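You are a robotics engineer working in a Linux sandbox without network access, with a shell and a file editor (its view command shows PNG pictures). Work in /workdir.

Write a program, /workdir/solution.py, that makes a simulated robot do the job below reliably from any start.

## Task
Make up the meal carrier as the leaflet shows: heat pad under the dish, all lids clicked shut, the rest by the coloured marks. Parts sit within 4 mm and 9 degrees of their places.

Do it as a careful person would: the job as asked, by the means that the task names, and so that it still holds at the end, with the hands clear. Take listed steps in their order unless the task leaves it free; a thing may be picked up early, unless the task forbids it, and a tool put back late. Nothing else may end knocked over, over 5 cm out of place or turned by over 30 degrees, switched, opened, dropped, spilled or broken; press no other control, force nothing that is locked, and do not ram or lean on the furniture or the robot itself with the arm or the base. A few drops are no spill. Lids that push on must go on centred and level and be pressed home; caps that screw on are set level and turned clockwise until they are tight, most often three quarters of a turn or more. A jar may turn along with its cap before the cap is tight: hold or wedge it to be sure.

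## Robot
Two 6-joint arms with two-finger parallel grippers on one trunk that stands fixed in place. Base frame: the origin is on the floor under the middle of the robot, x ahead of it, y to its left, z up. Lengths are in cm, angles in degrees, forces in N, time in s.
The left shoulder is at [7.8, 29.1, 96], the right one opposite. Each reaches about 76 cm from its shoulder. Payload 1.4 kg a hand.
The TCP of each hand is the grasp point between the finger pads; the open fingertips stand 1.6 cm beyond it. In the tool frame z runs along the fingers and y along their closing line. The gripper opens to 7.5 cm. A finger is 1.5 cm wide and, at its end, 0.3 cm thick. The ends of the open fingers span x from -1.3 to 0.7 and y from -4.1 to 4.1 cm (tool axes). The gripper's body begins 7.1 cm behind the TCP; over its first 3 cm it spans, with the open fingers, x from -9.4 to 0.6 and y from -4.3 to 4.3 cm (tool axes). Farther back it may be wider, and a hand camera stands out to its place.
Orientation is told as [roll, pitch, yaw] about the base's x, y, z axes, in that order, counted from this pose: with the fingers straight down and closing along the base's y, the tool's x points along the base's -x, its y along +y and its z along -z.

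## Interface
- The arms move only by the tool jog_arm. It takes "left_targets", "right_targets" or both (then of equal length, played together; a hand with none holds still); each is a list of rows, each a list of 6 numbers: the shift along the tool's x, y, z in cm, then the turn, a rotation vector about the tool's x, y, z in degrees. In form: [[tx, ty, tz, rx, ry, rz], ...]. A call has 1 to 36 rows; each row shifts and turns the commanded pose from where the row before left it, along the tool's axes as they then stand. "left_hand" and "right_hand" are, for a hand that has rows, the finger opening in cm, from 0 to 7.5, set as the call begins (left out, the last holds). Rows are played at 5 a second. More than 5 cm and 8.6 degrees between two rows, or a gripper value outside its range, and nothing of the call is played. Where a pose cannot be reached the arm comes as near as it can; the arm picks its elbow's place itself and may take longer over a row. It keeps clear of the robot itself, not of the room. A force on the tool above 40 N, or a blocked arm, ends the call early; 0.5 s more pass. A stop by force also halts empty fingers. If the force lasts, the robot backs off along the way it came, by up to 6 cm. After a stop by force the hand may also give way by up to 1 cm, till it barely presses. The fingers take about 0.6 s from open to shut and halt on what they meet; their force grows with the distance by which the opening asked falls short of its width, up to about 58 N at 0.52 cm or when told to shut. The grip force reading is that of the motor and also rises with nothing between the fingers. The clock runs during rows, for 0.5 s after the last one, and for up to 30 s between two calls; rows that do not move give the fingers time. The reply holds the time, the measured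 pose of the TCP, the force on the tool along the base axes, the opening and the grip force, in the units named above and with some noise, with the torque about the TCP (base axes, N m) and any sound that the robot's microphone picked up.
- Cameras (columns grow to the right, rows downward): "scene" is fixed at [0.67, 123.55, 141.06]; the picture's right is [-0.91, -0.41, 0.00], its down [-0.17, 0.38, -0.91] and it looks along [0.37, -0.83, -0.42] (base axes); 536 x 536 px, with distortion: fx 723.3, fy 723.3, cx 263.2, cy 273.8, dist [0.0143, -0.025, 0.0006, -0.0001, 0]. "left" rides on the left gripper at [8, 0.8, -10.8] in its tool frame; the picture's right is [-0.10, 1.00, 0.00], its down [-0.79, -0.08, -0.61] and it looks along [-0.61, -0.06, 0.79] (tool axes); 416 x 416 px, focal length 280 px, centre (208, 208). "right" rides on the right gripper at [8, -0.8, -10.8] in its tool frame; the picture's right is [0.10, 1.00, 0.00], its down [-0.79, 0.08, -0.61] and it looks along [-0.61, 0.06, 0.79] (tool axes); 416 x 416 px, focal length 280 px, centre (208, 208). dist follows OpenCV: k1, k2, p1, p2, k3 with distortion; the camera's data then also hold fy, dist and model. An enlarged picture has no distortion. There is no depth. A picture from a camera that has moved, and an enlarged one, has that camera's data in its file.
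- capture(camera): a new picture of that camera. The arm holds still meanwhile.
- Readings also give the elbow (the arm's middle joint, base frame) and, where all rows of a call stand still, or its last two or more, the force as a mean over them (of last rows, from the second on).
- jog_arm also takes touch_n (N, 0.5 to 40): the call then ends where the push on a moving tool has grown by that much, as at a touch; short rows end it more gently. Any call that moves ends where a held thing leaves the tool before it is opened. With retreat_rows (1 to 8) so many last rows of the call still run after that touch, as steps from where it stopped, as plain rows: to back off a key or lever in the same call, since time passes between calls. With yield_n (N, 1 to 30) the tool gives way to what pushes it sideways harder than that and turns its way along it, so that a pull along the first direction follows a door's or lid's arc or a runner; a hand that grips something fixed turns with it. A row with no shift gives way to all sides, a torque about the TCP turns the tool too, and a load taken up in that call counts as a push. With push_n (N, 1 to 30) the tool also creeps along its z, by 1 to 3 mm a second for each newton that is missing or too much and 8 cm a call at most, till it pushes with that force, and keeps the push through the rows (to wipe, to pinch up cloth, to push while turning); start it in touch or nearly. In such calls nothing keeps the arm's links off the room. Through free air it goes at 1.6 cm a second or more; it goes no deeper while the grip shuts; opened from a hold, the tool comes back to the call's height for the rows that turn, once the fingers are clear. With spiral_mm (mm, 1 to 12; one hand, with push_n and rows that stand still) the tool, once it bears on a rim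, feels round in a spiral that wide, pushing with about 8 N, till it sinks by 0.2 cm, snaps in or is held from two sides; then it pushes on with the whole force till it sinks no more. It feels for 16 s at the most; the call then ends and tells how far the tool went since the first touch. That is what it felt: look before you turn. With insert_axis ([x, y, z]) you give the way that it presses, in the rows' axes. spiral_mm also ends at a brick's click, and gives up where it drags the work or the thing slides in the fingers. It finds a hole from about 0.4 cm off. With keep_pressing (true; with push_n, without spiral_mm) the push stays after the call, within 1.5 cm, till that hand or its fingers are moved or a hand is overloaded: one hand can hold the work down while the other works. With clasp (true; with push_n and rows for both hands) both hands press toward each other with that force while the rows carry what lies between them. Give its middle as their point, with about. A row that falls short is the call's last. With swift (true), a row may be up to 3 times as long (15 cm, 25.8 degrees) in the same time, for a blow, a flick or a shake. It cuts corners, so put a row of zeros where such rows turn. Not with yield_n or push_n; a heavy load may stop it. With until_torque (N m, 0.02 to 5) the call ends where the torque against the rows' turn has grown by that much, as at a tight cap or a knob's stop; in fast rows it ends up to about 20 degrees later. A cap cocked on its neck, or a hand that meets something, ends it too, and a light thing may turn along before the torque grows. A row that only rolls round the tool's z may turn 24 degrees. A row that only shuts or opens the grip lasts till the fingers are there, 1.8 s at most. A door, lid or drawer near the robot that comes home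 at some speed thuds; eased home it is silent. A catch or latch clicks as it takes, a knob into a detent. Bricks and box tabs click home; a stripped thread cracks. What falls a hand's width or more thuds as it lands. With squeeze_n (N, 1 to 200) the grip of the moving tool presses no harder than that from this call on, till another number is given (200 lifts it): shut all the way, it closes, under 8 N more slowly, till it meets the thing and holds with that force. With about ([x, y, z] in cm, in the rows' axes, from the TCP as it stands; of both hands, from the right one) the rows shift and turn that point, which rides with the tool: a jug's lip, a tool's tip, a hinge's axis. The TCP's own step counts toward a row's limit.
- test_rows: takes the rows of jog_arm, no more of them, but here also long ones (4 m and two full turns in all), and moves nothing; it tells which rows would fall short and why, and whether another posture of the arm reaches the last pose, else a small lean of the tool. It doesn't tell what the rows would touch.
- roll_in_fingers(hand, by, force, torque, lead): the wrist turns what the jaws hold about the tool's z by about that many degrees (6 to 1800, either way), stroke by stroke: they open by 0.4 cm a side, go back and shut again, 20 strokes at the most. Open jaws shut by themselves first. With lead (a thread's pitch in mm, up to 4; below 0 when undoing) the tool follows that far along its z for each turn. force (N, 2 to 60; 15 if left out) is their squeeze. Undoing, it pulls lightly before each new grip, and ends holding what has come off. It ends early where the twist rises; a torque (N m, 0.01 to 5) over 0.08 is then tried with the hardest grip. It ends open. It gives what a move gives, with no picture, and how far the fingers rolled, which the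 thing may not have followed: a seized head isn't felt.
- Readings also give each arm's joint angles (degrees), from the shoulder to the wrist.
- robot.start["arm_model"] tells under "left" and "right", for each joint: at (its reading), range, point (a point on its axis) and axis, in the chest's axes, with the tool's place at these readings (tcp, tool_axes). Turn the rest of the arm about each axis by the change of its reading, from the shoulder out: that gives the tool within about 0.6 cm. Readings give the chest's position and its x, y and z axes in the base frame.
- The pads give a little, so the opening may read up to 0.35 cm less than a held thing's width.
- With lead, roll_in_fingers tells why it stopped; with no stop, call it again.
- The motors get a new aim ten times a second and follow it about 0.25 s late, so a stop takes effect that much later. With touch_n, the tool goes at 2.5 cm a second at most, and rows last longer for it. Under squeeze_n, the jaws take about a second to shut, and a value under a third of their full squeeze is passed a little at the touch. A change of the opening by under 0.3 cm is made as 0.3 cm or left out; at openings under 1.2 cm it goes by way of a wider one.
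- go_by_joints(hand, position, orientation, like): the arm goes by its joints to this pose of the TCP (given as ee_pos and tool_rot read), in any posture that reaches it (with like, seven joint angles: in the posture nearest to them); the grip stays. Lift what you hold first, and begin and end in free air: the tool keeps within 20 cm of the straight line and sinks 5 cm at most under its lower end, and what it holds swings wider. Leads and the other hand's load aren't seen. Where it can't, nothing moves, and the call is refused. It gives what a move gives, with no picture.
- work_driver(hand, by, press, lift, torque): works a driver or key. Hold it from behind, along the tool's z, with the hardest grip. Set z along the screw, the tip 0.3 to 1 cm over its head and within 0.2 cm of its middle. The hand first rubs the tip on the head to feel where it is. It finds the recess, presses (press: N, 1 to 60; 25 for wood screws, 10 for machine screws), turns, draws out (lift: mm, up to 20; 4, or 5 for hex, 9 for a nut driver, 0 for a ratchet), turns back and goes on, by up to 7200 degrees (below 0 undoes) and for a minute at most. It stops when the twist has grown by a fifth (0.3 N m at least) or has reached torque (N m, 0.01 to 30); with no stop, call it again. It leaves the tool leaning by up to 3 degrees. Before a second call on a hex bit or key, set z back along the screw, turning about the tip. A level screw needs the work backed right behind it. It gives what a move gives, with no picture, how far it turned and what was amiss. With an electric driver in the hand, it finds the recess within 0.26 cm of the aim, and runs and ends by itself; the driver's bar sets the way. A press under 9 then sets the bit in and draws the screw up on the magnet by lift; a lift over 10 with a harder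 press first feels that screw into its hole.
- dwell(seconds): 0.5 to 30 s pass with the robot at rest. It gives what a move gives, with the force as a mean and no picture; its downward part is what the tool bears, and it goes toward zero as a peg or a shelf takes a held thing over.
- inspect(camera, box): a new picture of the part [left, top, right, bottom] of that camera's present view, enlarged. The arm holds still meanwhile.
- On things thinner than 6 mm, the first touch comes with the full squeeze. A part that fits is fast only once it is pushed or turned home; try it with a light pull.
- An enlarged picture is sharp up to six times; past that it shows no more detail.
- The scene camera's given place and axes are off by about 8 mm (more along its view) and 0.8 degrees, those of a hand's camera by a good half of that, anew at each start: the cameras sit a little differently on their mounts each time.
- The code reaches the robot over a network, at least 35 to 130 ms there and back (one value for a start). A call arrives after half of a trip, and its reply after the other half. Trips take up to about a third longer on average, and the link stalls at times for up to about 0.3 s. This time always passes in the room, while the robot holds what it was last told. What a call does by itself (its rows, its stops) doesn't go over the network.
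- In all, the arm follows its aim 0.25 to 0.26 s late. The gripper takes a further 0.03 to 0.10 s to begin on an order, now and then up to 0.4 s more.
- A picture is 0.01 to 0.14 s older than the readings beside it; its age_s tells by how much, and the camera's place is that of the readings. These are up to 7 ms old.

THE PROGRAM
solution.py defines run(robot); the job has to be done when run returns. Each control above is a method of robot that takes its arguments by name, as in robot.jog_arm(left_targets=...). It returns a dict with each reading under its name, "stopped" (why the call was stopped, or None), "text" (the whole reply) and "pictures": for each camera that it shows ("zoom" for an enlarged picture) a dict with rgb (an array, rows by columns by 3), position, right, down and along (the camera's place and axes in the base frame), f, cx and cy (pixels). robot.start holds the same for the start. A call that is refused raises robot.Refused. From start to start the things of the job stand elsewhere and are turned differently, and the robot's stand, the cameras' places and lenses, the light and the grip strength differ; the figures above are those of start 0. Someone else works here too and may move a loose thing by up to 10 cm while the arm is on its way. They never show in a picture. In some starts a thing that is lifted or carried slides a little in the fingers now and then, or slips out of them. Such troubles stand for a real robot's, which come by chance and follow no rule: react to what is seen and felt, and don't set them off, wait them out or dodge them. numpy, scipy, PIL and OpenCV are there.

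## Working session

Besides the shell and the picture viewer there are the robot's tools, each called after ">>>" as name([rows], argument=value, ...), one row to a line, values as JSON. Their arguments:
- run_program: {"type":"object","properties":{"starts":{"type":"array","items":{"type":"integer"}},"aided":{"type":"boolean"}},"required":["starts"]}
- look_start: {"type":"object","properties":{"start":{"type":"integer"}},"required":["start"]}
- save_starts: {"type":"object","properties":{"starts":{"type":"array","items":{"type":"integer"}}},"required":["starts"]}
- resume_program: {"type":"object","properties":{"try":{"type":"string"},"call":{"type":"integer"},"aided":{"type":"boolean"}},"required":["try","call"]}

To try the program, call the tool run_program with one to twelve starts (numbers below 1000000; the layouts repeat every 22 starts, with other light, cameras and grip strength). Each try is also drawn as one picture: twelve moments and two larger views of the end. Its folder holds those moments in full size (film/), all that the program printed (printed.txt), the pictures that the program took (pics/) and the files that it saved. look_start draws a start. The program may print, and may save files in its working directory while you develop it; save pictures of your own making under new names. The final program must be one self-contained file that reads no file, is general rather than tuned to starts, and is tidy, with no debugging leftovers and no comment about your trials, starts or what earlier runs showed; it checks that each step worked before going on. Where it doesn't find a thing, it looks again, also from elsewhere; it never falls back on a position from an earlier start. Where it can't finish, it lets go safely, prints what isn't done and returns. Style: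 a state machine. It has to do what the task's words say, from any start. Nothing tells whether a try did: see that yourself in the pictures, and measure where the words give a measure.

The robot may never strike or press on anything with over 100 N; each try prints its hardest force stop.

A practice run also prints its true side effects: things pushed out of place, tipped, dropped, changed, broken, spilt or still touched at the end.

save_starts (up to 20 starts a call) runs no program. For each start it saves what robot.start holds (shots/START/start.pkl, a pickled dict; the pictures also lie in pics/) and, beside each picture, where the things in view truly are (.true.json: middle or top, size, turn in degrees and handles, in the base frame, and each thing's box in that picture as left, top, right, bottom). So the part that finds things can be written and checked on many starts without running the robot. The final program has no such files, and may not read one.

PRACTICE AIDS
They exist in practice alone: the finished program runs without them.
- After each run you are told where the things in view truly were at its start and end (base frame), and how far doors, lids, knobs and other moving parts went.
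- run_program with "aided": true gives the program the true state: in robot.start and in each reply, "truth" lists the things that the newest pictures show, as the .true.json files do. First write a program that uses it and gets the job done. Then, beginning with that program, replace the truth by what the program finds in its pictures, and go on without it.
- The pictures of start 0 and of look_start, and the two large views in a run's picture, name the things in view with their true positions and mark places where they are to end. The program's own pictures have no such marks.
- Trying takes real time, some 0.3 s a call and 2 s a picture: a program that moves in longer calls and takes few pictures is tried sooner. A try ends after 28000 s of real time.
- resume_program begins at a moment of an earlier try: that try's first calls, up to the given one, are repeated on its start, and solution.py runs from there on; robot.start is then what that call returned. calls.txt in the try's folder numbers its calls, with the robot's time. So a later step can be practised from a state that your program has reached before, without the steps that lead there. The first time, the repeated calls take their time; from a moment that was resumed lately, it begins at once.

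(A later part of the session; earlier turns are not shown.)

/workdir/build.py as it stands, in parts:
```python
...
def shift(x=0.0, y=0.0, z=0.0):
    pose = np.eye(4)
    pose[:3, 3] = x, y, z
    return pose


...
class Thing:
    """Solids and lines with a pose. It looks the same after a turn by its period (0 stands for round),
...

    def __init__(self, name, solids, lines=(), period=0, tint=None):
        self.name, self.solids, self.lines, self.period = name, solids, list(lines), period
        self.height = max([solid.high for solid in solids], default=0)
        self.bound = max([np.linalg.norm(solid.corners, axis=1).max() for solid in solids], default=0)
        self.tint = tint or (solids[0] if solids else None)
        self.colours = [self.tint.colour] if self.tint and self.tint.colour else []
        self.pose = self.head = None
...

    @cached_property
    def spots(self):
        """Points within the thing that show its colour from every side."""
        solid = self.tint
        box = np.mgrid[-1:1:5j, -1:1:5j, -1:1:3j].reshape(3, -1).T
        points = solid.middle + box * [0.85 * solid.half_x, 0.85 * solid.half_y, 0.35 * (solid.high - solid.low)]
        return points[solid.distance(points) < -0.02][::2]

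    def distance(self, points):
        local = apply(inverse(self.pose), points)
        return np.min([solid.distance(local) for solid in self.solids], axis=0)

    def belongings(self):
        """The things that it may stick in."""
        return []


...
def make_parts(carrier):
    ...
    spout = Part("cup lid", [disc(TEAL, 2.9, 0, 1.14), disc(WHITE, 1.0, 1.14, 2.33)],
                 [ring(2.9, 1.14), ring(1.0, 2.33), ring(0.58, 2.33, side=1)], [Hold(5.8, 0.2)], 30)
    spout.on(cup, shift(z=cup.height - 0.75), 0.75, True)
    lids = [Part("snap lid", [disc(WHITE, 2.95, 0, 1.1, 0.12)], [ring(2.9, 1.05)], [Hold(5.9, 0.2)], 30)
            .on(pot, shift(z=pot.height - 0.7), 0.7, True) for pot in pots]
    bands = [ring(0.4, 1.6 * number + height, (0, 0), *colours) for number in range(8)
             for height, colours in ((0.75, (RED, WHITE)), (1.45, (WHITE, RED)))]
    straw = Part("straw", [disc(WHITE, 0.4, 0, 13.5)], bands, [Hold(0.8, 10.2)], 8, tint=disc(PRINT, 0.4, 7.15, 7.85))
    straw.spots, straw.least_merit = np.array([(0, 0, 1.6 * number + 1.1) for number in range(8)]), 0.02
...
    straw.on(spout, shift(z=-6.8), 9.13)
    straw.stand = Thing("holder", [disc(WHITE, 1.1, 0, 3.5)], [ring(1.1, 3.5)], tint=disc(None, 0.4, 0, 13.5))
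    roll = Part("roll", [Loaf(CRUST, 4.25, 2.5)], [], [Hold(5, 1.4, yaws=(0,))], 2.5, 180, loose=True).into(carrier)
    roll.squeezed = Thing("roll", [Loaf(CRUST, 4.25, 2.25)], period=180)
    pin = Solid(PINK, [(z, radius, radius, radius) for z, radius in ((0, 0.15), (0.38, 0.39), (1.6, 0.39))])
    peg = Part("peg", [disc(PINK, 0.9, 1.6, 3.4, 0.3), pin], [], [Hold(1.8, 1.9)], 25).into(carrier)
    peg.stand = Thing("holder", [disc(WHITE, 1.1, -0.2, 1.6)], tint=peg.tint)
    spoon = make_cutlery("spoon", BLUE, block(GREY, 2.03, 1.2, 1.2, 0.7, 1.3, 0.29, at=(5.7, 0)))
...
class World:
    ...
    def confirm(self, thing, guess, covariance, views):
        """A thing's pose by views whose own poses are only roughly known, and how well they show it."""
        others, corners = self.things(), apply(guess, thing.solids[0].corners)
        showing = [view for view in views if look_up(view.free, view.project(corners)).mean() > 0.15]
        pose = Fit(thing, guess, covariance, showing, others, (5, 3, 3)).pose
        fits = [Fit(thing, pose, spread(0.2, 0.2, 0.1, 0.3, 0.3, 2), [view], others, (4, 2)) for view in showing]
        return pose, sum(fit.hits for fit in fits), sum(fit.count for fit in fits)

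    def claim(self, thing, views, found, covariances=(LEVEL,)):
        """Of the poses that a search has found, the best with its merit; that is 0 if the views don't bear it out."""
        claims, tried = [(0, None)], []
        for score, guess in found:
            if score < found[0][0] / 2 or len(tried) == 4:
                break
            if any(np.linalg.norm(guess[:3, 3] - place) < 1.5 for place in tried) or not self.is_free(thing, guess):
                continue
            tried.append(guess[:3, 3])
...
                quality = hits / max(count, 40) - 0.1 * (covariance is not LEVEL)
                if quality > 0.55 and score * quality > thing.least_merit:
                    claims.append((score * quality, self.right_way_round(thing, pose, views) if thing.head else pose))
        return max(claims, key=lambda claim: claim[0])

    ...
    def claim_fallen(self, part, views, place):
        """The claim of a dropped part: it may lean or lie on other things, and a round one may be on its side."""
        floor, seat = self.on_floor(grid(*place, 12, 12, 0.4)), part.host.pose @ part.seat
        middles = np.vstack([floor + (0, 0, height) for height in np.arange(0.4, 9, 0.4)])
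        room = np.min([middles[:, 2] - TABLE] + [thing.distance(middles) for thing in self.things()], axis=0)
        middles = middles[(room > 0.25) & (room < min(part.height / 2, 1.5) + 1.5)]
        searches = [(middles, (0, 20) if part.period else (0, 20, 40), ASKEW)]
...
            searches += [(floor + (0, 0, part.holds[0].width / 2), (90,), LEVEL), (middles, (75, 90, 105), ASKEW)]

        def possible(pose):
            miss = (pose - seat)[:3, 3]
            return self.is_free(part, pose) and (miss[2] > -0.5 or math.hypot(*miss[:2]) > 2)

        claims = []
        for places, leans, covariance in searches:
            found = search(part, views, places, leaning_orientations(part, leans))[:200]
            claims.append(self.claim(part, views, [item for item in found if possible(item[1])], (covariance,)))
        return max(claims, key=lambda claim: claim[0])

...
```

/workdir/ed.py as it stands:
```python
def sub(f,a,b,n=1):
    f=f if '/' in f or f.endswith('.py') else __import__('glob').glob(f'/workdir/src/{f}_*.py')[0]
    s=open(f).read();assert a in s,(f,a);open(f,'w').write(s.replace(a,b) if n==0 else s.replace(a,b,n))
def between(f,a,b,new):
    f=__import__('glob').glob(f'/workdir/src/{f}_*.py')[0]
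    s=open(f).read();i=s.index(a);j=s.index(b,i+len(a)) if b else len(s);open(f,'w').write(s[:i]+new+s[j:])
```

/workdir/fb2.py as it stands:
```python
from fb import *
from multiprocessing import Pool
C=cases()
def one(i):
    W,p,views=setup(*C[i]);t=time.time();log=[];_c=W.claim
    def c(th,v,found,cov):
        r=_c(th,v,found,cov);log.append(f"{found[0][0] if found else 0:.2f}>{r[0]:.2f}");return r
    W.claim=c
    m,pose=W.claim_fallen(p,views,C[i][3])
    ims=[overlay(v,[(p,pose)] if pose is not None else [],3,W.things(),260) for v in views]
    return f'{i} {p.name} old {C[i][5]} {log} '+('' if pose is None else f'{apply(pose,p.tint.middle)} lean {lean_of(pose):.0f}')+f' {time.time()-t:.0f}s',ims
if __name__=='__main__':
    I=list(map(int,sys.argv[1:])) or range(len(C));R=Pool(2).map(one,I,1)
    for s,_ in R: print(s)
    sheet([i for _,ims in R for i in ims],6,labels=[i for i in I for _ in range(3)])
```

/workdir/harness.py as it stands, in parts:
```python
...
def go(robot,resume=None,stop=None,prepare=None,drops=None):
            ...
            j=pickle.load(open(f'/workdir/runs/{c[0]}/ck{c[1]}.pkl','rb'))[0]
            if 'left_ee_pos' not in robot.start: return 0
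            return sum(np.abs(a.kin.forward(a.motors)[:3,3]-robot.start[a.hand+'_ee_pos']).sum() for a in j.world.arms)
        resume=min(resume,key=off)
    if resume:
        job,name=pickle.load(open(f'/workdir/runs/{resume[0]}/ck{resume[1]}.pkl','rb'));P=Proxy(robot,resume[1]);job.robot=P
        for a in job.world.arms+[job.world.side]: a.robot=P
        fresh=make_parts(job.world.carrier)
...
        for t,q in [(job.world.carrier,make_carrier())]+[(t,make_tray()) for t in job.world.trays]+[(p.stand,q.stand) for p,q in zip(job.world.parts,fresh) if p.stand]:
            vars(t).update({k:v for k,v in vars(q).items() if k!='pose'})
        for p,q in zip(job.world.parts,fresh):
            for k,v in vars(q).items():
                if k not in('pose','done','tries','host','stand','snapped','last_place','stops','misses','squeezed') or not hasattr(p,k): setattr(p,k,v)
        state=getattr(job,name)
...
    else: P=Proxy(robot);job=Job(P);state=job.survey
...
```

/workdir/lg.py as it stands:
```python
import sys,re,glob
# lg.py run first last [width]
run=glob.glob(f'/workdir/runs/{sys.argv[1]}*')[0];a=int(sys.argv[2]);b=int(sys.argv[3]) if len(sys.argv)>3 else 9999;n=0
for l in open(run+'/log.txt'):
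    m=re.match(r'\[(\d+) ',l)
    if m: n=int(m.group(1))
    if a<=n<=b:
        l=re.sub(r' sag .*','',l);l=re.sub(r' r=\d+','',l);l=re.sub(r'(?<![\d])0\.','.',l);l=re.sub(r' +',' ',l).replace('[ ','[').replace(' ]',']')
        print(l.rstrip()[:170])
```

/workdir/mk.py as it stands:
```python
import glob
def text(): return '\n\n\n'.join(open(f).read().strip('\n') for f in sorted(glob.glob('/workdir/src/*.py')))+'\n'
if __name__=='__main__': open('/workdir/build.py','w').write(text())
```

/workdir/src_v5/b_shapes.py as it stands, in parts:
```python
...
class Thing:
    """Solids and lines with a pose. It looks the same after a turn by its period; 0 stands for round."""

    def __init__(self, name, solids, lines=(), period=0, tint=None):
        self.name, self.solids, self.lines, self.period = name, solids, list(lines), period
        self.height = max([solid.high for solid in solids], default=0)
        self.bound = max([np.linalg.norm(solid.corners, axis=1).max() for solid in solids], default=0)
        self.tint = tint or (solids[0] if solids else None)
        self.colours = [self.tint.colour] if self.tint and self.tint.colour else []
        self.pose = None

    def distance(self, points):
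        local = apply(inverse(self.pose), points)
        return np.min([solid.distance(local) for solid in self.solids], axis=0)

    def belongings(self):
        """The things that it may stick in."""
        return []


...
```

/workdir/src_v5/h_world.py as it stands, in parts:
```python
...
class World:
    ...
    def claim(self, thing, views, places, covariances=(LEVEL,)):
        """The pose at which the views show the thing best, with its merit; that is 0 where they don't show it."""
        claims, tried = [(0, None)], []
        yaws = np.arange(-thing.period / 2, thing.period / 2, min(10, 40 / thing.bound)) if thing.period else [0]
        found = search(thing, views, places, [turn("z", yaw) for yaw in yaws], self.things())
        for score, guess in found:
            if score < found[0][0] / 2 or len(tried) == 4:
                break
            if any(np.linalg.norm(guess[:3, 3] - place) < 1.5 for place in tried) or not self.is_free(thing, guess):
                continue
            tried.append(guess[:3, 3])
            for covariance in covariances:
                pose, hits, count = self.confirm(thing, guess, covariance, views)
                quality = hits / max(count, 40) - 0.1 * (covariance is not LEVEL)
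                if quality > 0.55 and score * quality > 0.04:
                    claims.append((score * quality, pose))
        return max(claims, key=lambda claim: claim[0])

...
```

View /workdir/pics/m.png

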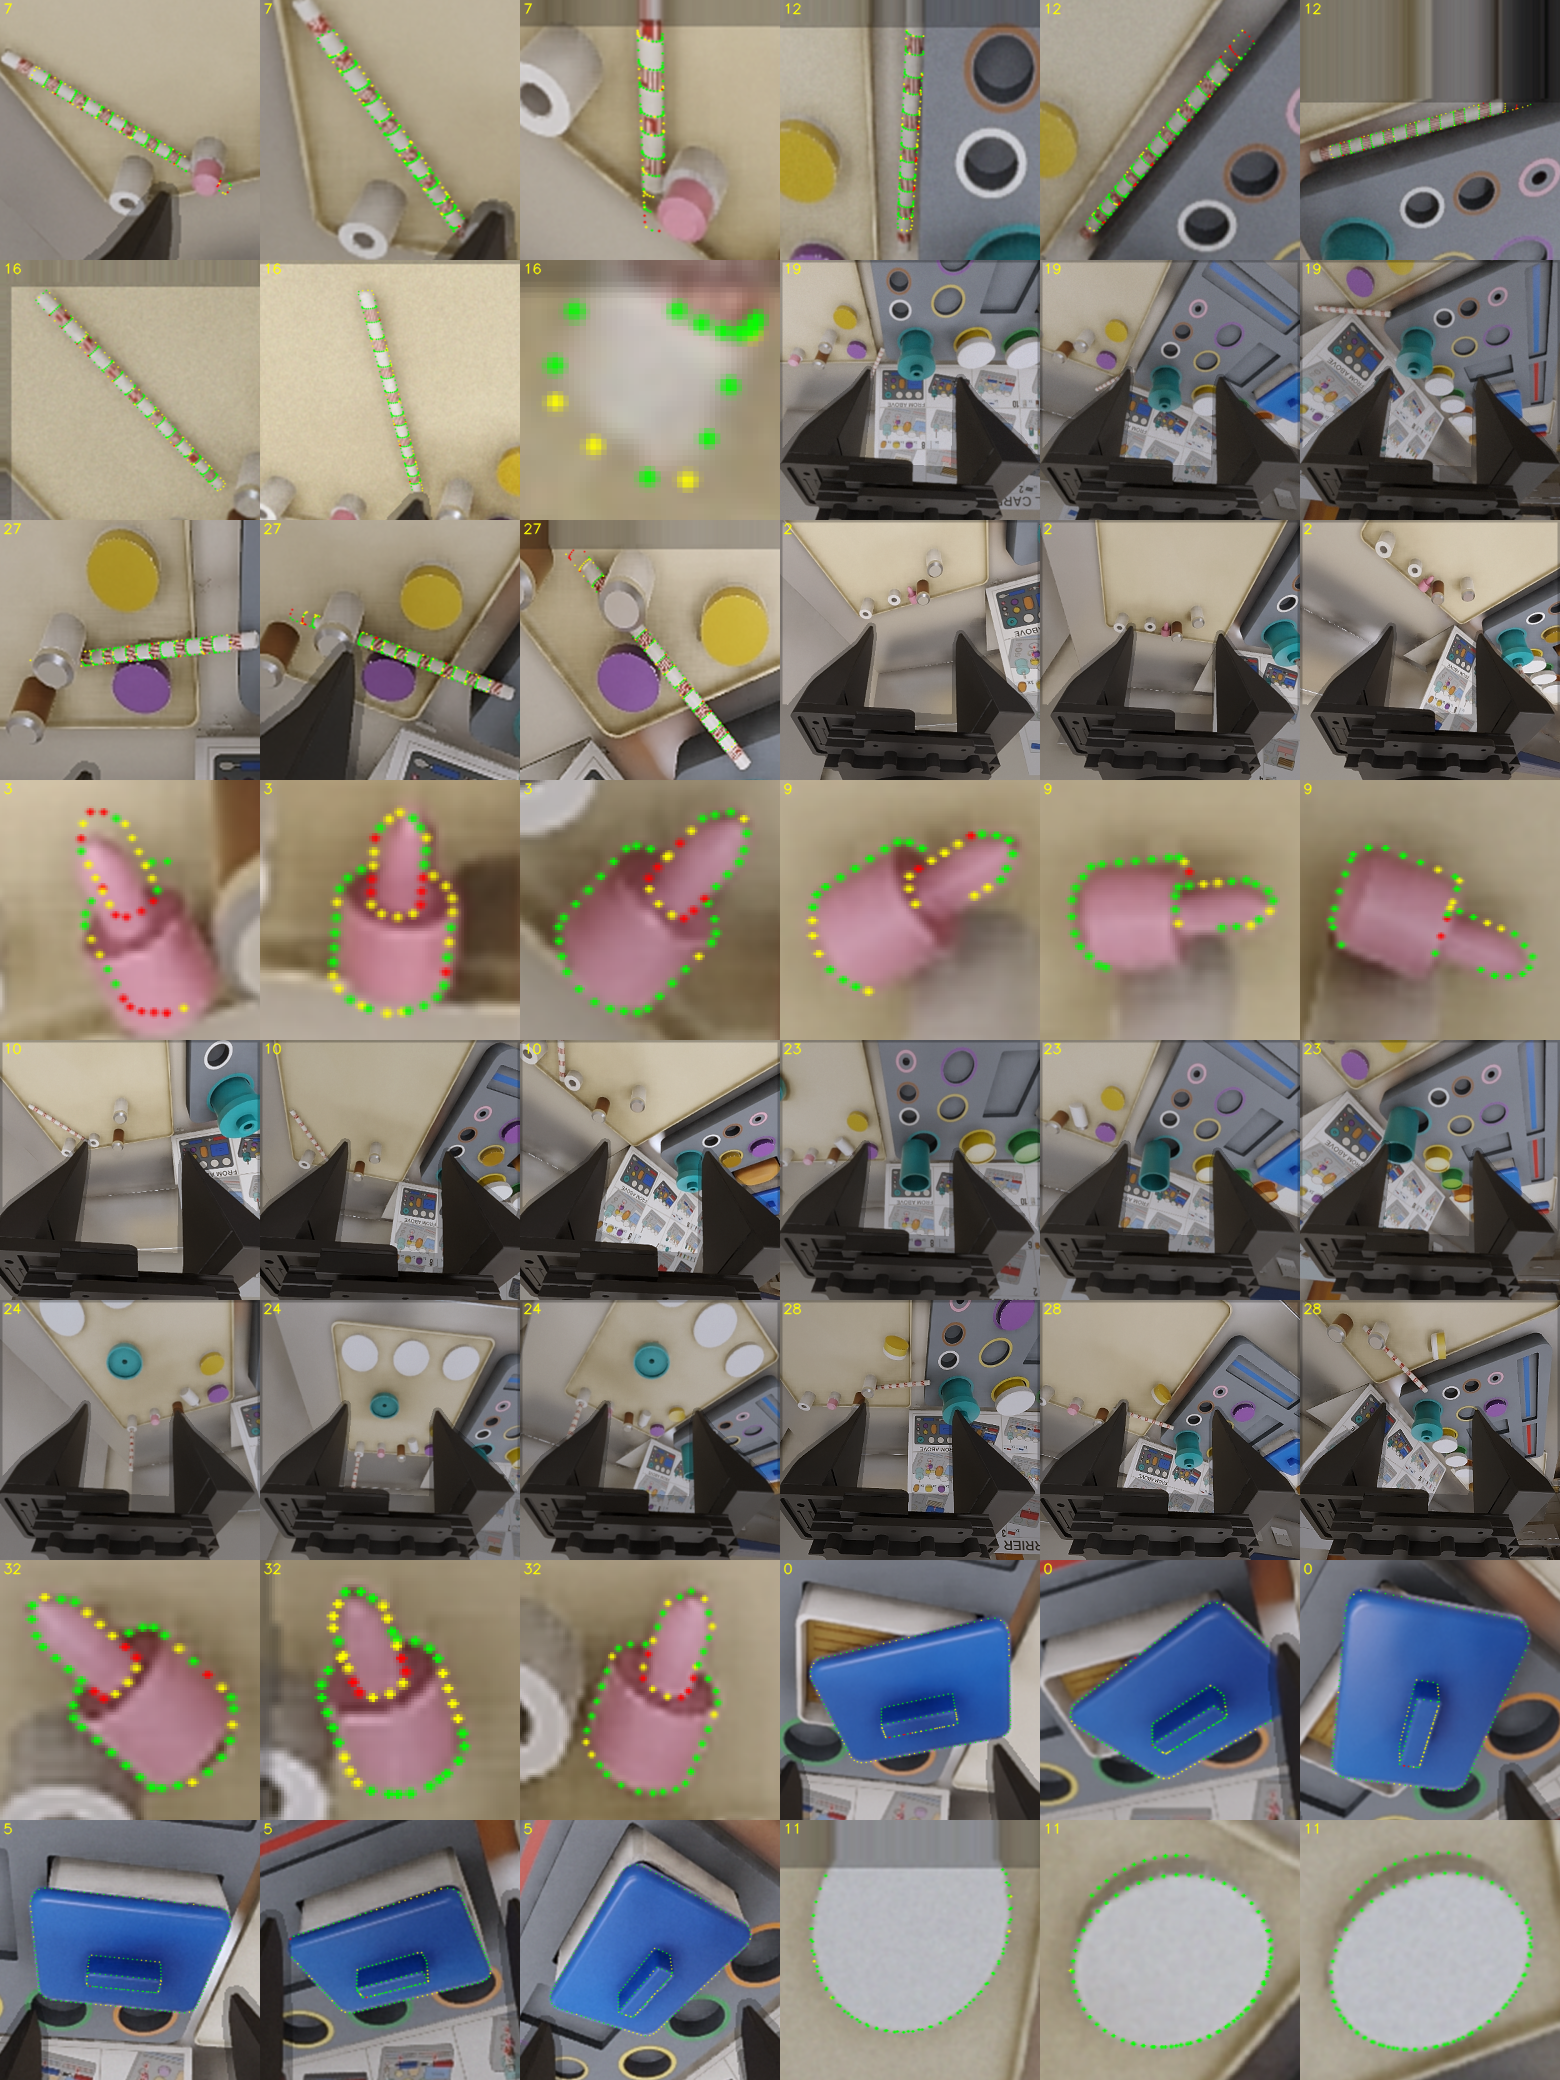

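```bash
cd /workdir && python3 - <<'E'
from ed import *
sub('b','''        self.least_merit = 0.04
''','''        self.least_merit, self.aliases = 0.04, [np.eye(4)]
''')
sub('b','''for number in range(8)]), 0.02''','''for number in range(8)]), 0.02
    straw.aliases = [shift(z=1.6 * number) for number in range(-2, 3)]''')
sub('b','''It looks the same after a turn by its period; 0 stands for round."""''','''It looks the same after a turn by its period (0 stands for round),
    and much the same after a shift by one of its aliases. Its tint is the solid whose colour is searched for."""''')
sub('h','''            for covariance in covariances:
                pose, hits, count = self.confirm(thing, guess, covariance, views)
''','''            for covariance, alias in itertools.product(covariances, thing.aliases):
                pose, hits, count = self.confirm(thing, guess @ alias, covariance, views)
''')
sub('h','if part.height > 1.5 * part.holds[0].width and not part.period:','if not part.period and not part.snaps:')
sub('h','and a tall one may be on its side','and a round one may be on its side')
sub('harness.py','job.world.leaflet.least_merit=.04','job.world.leaflet.least_merit=.04;job.world.leaflet.aliases=[np.eye(4)]')
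E
python3 mk.py; OMP_NUM_THREADS=1 OPENBLAS_NUM_THREADS=1 timeout 570 python3 fb2.py 7 12 16 27 28 14 17 4;  awk 'length>120{print FILENAME": "FNR": "$0}' build.py; python3 lg.py 038_start54 225 265 | cut -c1-130 | tail -32
```

```text
7 straw old 0.0 ['0.06>0.00', '0.04>0.03', '0.05>0.03'] [ 10.35 -40.58  -2.81] lean 90 5s
12 straw old 0.0 ['0.00>0.00', '0.04>0.03', '0.04>0.03'] [  2.9  -18.79  -3.25] lean 90 8s
16 straw old 0.0 ['0.01>0.00', '0.05>0.04', '0.05>0.03'] [  4.29 -33.22  -2.89] lean 90 4s
27 straw old 0.0 ['0.03>0.00', '0.00>0.00', '0.05>0.03'] [  9.39 -24.08  -1.37] lean 105 7s
28 butter old 0.0 ['0.20>0.00', '0.27>0.25', '0.29>0.24'] [  1.59 -22.85  -1.44] lean 90 3s
14 pepper old 0.232 ['0.20>0.00', '0.28>0.21', '0.32>0.23'] [  1.78 -14.23   1.1 ] lean 95 8s
17 salt old 0.184 ['0.22>0.00', '0.27>0.21', '0.29>0.18'] [  2.78 -14.37   1.13] lean 90 46s
4 pepper old 0.244 ['0.17>0.00', '0.28>0.25', '0.28>0.23'] [ 13.74 -27.69  -2.  ] lean 90 8s
 fit@226 dish lid 184/244 d [. -.07 -.01 .3 -.32 -.26] at [-.88 10.21 6.] lean .2
 fit@226 dish 126/142 d [.07 .05 . -.02 -.01 -.08] at [-.83 10.43 -1.41] lean .2
 settle 2 calls [.12 .12 -2.86] -> [-.14 .04 -.37 -.31 .29 .13]
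 fit@230 dish lid 175/245 d [. .01 -.01 -.19 -.07 -.03] at [-.47 10.18 3.5] lean .1
 fit@230 dish 32/33 d [.07 .06 . . .01 -.] at [-.83 10.43 -1.41] lean .2
 settle 2 calls [-.29 .16 -.35] -> [-.02 .06 -.32 .15 -.05 -.]
[233 t=416] insert dish lid
 creep from [.07 -.04 .8] to [.16 -.07 .69] z 2.95 F [-5. . 1.]
[237 t=424] back_out dish lid
 rise 1.39 -> [.06 -. 1.63] F [-2. -. -2.] w 1.32
[238 t=426] carry dish lid
[239 t=429] aim dish lid
 fit@240 dish lid 175/246 d [. .02 . .1 -.11 -.31] at [-.82 10.19 5.61] lean .2
 fit@240 dish 122/136 d [.06 .07 . -.02 -.01 -.07] at [-.83 10.45 -1.4] lean .2
 settle 1 calls [-.15 .16 -2.47] -> [.08 -.01 -.4 -.12 -.19 .23]
 fit@243 dish lid 180/245 d [.01 -.01 . -.06 -.09 .25] at [-.92 10.18 3.58] lean .3
 fit@243 dish 49/53 d [.07 .07 -. -. -. .02] at [-.83 10.46 -1.4] lean .2
 settle 7 calls [-.05 .17 -.44] -> [-.01 .03 -.38 -.02 .1 -.3]
[251 t=442] insert dish lid
 creep from [-.01 .01 .8] to [.18 -.01 .69] z 2.98 F [-2. -1. 2.]
[255 t=450] back_out dish lid
 rise 1.36 -> [-.19 .06 1.11] F [-6. 2. -3.] w 1.32
[256 t=452] put_back dish lid
 creep from [-.16 -.17 1.6] to [.09 -.05 .02] z 3.78 F [-2. 2. -2.]
 creep from [.09 -.05 1.24] to [-.05 -.06 .58] z 3.12 F [7. -2. 4.]
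 creep from [-.05 -.06 .58] to [-.03 -.07 .57] z 3.12 F [10. -3. 4.]
[260 t=462] let_go dish lid
 rise 3.83 -> [-.02 -.02 3.84] F [-. 1. -.] w 2.92
[262 t=465] lost dish lid
[262 t=465] find dish lid
 fallen dish lid at [-.78 10.19] [264, 266, 268] merit .267 [-.65 9.95 3.74] lean 5 axis [.06 -.06 1.] 37s
== dish lid try 3 left cost 1.76 tilt 20 src lean 5 twist 0 lean 0 depth .7
```

```bash
cd /workdir && ls && wc -l src/*.py build.py solution.py final_036.py && cat drop.py stub.py && cat harness.py
```

```text
__pycache__
ba.py
build.py
c1.py
dev.py
devlib.py
drop.py
dv.py
e.py
ed.py
err1.py
err2.py
err3.py
err4.py
err5.py
ev.py
f1.pkl
f1.py
f2.py
f3.py
f4.py
f5.py
f6.py
f7.py
f8.py
f9.py
fb.py
fb2.py
fb3.py
final_036.py
g1.py
g2.py
harness.py
id1.py
id2.py
jl.py
k1.py
k2.py
kin.py
lg.py
m1.pkl
m1.py
m2.pkl
m2.py
m3.py
m4.py
m5.py
m6.py
m7.py
meas.py
mf.py
mk.py
mont.py
p1.py
p2.py
p3.py
pics
pm.py
q1.py
q10.py
q11.py
q12.py
q13.pkl
q13.py
q14.py
q15.py
q16.py
q17.py
q2.py
q3.pkl
q3.py
q4.py
q5.py
q6.py
q7.py
q8.pkl
q8.py
q9.py
r0.py
r1.py
r2.py
r3.py
r4.py
r5.py
runs
s1.py
s2.py
s3.py
shots
solution.py
src
src_v1
src_v2
src_v3
src_v4
src_v5
start0
stub.py
t1.py
t2.py
t3.py
t4.py
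t5.py
t6.py
t_cut.py
tab.py
tx.py
v005b.pkl
vis0.py
z1.py
z2.py
    77 src/a_head.py
   355 src/b_shapes.py
   302 src/c_vision.py
    94 src/d_kin.py
   150 src/e_joints.py
   198 src/f_arm.py
   137 src/g_plan.py
   302 src/h_world.py
   333 src/i_job.py
  1950 build.py
  1872 solution.py
  1872 final_036.py
  7642 total
import sys;sys.path.insert(0,'/workdir')
import harness,numpy as np
def run(robot):
    rng=np.random.default_rng(int(robot.start['pictures']['scene']['rgb'].sum())%100000)
    names=['straw','peg','pepper','salt',rng.choice(['dish lid','cup lid','snap lid']),rng.choice(['jam','butter','spoon','fork','roll','heat pad'])]
    harness.go(robot,drops={str(n):rng.uniform(0.05,1) for n in names})
import sys;sys.path.insert(0,'/workdir')
import harness
def run(robot): harness.go(robot)
import sys,pickle,time,os,traceback,re,json
sys.path.insert(0,'/workdir')
import build
from build import *
np.set_printoptions(precision=2,suppress=True,linewidth=200)
class Proxy:
    def __init__(s,r,n=0): s.r=r;s.n=n;s.start=r.start;s.Refused=r.Refused;s.log=[];s.t=0
    def __getattr__(s,k):
        f=getattr(s.r,k)
        def g(**kw):
            s.n+=1;rep=f(**kw);s.t=rep.get('time_s',s.t)
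            for p in rep.get('pictures',{}).values(): p['call']=s.n
            s.log.append((s.n,k,kw,{a:b for a,b in rep.items() if a!='pictures'}))
            if k not in('capture','inspect'):
                extra=[l for l in rep['text'].split('\n') if not re.match(r'(left_|right_|time_s|chest |left joints|right joints)',l) and l.strip()]
                if rep.get('stopped') or extra: print('   !',s.n,rep.get('stopped'),extra)
            return rep
        return g
FITS=[];P=None
_vi=View.__init__
def vi(s,picture,pose,balance): _vi(s,picture,pose,balance);s.call=picture.get('call');s.balance=balance;s.pic=picture
View.__init__=vi
_fi=Fit.__init__
def fi(s,thing,guess,cov,views,others=(),*a,**k):
    _fi(s,thing,guess,cov,views,others,*a,**k)
    if not QUIET[0]: note(s,thing,guess,views,others)
def locate(thing,guess,cov,views,others):
    old=QUIET[0];QUIET[0]=True;s=_lo(thing,guess,cov,views,others);QUIET[0]=old
    if not old: note(s,thing,guess,views,others)
    return s
_lo=build.locate;build.locate=locate
def note(s,thing,guess,views,others):
    for v in views:
        FITS.append(dict(call=v.call,name=thing.name,pose=s.pose,guess=guess,view=v.pose,hits=s.hits,count=s.count,balance=v.balance,free=np.packbits(v.free>.5),others=[(o.name,o.pose) for o in others if o is not thing]))
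        if not os.path.exists(f'v{v.call}.pkl'): pickle.dump(dict(v.pic,rgb=cv2.imencode('.png',v.pic['rgb'])[1]),open(f'v{v.call}.pkl','wb'))
    if thing.name=='carrier' and (s.count<40 or s.quality>.7 and np.abs(difference(s.pose,guess)[:3]).max()<.2): return
    v=views[0] if views else None
    print(f'   fit@{v.call if v else 0} {thing.name} {s.hits}/{s.count} d',difference(s.pose,guess),'' if thing.name=='carrier' else f'at {s.pose[:3,3]} lean {lean_of(s.pose):.1f}')
Fit.__init__=fi
QUIET=[False]
def quiet(cls,name):
    f=getattr(cls,name)
    def g(*a,**k):
        old=QUIET[0];QUIET[0]=True
        try: return f(*a,**k)
        finally: QUIET[0]=old
    setattr(cls,name,g)
quiet(World,'claim');quiet(World,'confirm');quiet(World,'calibrate')
_se=Arm.settle
def se(s,carried,goal,tol,*a,**k):
    n=P.n;m0=difference(goal,s.tool@carried);r=_se(s,carried,goal,tol,*a,**k);m=difference(goal,s.tool@carried);print(f'   settle {P.n-n} calls',m0[:3],'->',np.r_[m[:2]+m[2]*s.slant(carried)[0][:2],m[2:]]);return r
Arm.settle=se
_ri=Arm.rise
def ri(s,h,*a,**k):
    t=s.tool;r=_ri(s,h,*a,**k);print(f'   rise {h:.2f} ->',difference(s.tool@TIP,t@TIP)[:3],'F',s.force.round(0),'w',s.width);return r
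Arm.rise=ri
_cr=Arm.creep
def cr(s,carried,goal,*a,**k):
    t=s.tool@carried;r=_cr(s,carried,goal,*a,**k);print(f'   creep from',difference(t,goal)[:3],'to',difference(s.tool@carried,goal)[:3],'z %.2f'%(s.tool@carried)[2,3],'F',s.force.round(0));return r
Arm.creep=cr
DROP=dict(parts={},job=None,state=None)
_pl=Joints.play
def pl(s,commands,grip=None,**o):
    job=DROP['job']
    if job and job.part and job.held is not None and DROP['state']=='carry' and job.part.name in DROP['parts'] and len(commands)>8:
        share=DROP['parts'].pop(job.part.name);commands=list(commands);k=int(2+share*(len(commands)-5));w=s.width
        _pl(s,commands[:k]);t=s.tool@job.held;print('   FORCED DROP',job.part.name,'at',t[:3,3])
        _pl(s,commands[k:k+3],grip=min(w+1.5,7.5));_pl(s,[s.command]*4,grip=0);raise Interrupted('forced drop')
    return _pl(s,commands,grip,**o)
Joints.play=pl
_cf=World.claim_fallen
def cf(s,part,views,place):
    t=time.time();r=_cf(s,part,views,place)
    print(f'   fallen {part.name} at',place,[v.call for v in views],f'merit {r[0]:.3f}','' if r[1] is None else f'{apply(r[1],part.tint.middle)} lean {lean_of(r[1]):.0f} axis {r[1][:3,2]}',f'{time.time()-t:.0f}s')
    if r[1] is not None:
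        for v in views: FITS.append(dict(call=v.call,name=part.name,pose=r[1],guess=r[1],view=v.pose,hits=0,count=0,balance=v.balance,free=np.packbits(v.free>.5),others=[(o.name,o.pose) for o in s.things()]))
    return r
World.claim_fallen=cf
def save(job,name):
    for a in job.world.arms+[job.world.side]: a.robot=None
    rb=getattr(job,'robot',None);job.robot=None
    pickle.dump((job,name),open(f'ck{P.n}.pkl','wb'));job.robot=rb
    for a in job.world.arms+[job.world.side]: a.robot=P
def go(robot,resume=None,stop=None,prepare=None,drops=None):
    global P
    t0=time.time();real=sys.stdout;sys.stdout=open('log.txt','w')
    if isinstance(resume,list):
        def off(c):
            j=pickle.load(open(f'/workdir/runs/{c[0]}/ck{c[1]}.pkl','rb'))[0]
            if 'left_ee_pos' not in robot.start: return 0
            return sum(np.abs(a.kin.forward(a.motors)[:3,3]-robot.start[a.hand+'_ee_pos']).sum() for a in j.world.arms)
        resume=min(resume,key=off)
    if resume:
        job,name=pickle.load(open(f'/workdir/runs/{resume[0]}/ck{resume[1]}.pkl','rb'));P=Proxy(robot,resume[1]);job.robot=P
        for a in job.world.arms+[job.world.side]: a.robot=P
        fresh=make_parts(job.world.carrier)
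        job.world.leaflet.head=None;job.world.leaflet.least_merit=.04;job.world.leaflet.aliases=[np.eye(4)]
        for t,q in [(job.world.carrier,make_carrier())]+[(t,make_tray()) for t in job.world.trays]+[(p.stand,q.stand) for p,q in zip(job.world.parts,fresh) if p.stand]:
            vars(t).update({k:v for k,v in vars(q).items() if k!='pose'})
        for p,q in zip(job.world.parts,fresh):
            for k,v in vars(q).items():
                if k not in('pose','done','tries','host','stand','snapped','last_place','stops','misses','squeezed') or not hasattr(p,k): setattr(p,k,v)
        state=getattr(job,name)
        for k,v in dict(stops=0,failures=0,surveyed=True,reviews=0,source=None).items(): vars(job).setdefault(k,v)
    else: P=Proxy(robot);job=Job(P);state=job.survey
    if prepare: state=prepare(job,state) or state
    try:
        while state:
            name=state.__name__
            if name!='survey': save(job,name)
            if stop and stop(job,name): break
            if name!='choose': print(f'[{P.n} t={P.t:.0f} r={time.time()-t0:.0f}] {name} {job.part.name if job.part else ""}',flush=True)
            DROP.update(job=job,state=name)
            if drops: DROP['parts']=drops
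            try: state=state()
            except Unfinished as e:
                if drops is None: raise
                print('   SKIPPED',e);bad=[job.part];job.reviews=9
                for p in job.world.parts:
                    if p in bad or p.host in bad: p.done=True;bad.append(p)
                state=job.choose
            except Interrupted as e: print('   INTERRUPTED',e);state=job.recover
            if name=='choose' and state and state.__name__=='approach':
                T=job.transfer;g=T.grip;print(f'== {job.part.name} try {job.part.tries} {T.arm.hand} cost {T.cost:.2f} tilt {180-lean_of(g.pose):.0f} src lean {lean_of(job.part.pose):.0f} twist {g.twist} lean {g.lean} depth {T.depth:.1f} sag',T.arm.sag,T.arm.friction)
    except Exception as e:
        if isinstance(e,Unfinished): print('UNFINISHED',e)
        else: traceback.print_exc(file=sys.stdout)
    finally:
        pickle.dump((FITS,P.log),open('log.pkl','wb'));end=f'END {P.n} {P.t} {time.time()-t0:.0f} tries {"".join(str(p.tries) for p in job.world.parts)} not done {sum(not p.done for p in job.world.parts)}'
        print(end);sys.stdout.close();sys.stdout=real;print(end,[l.strip()[:150] for l in open('log.txt') if l.startswith('UNFIN') or 'SKIPPED' in l or 'Error' in l])
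```

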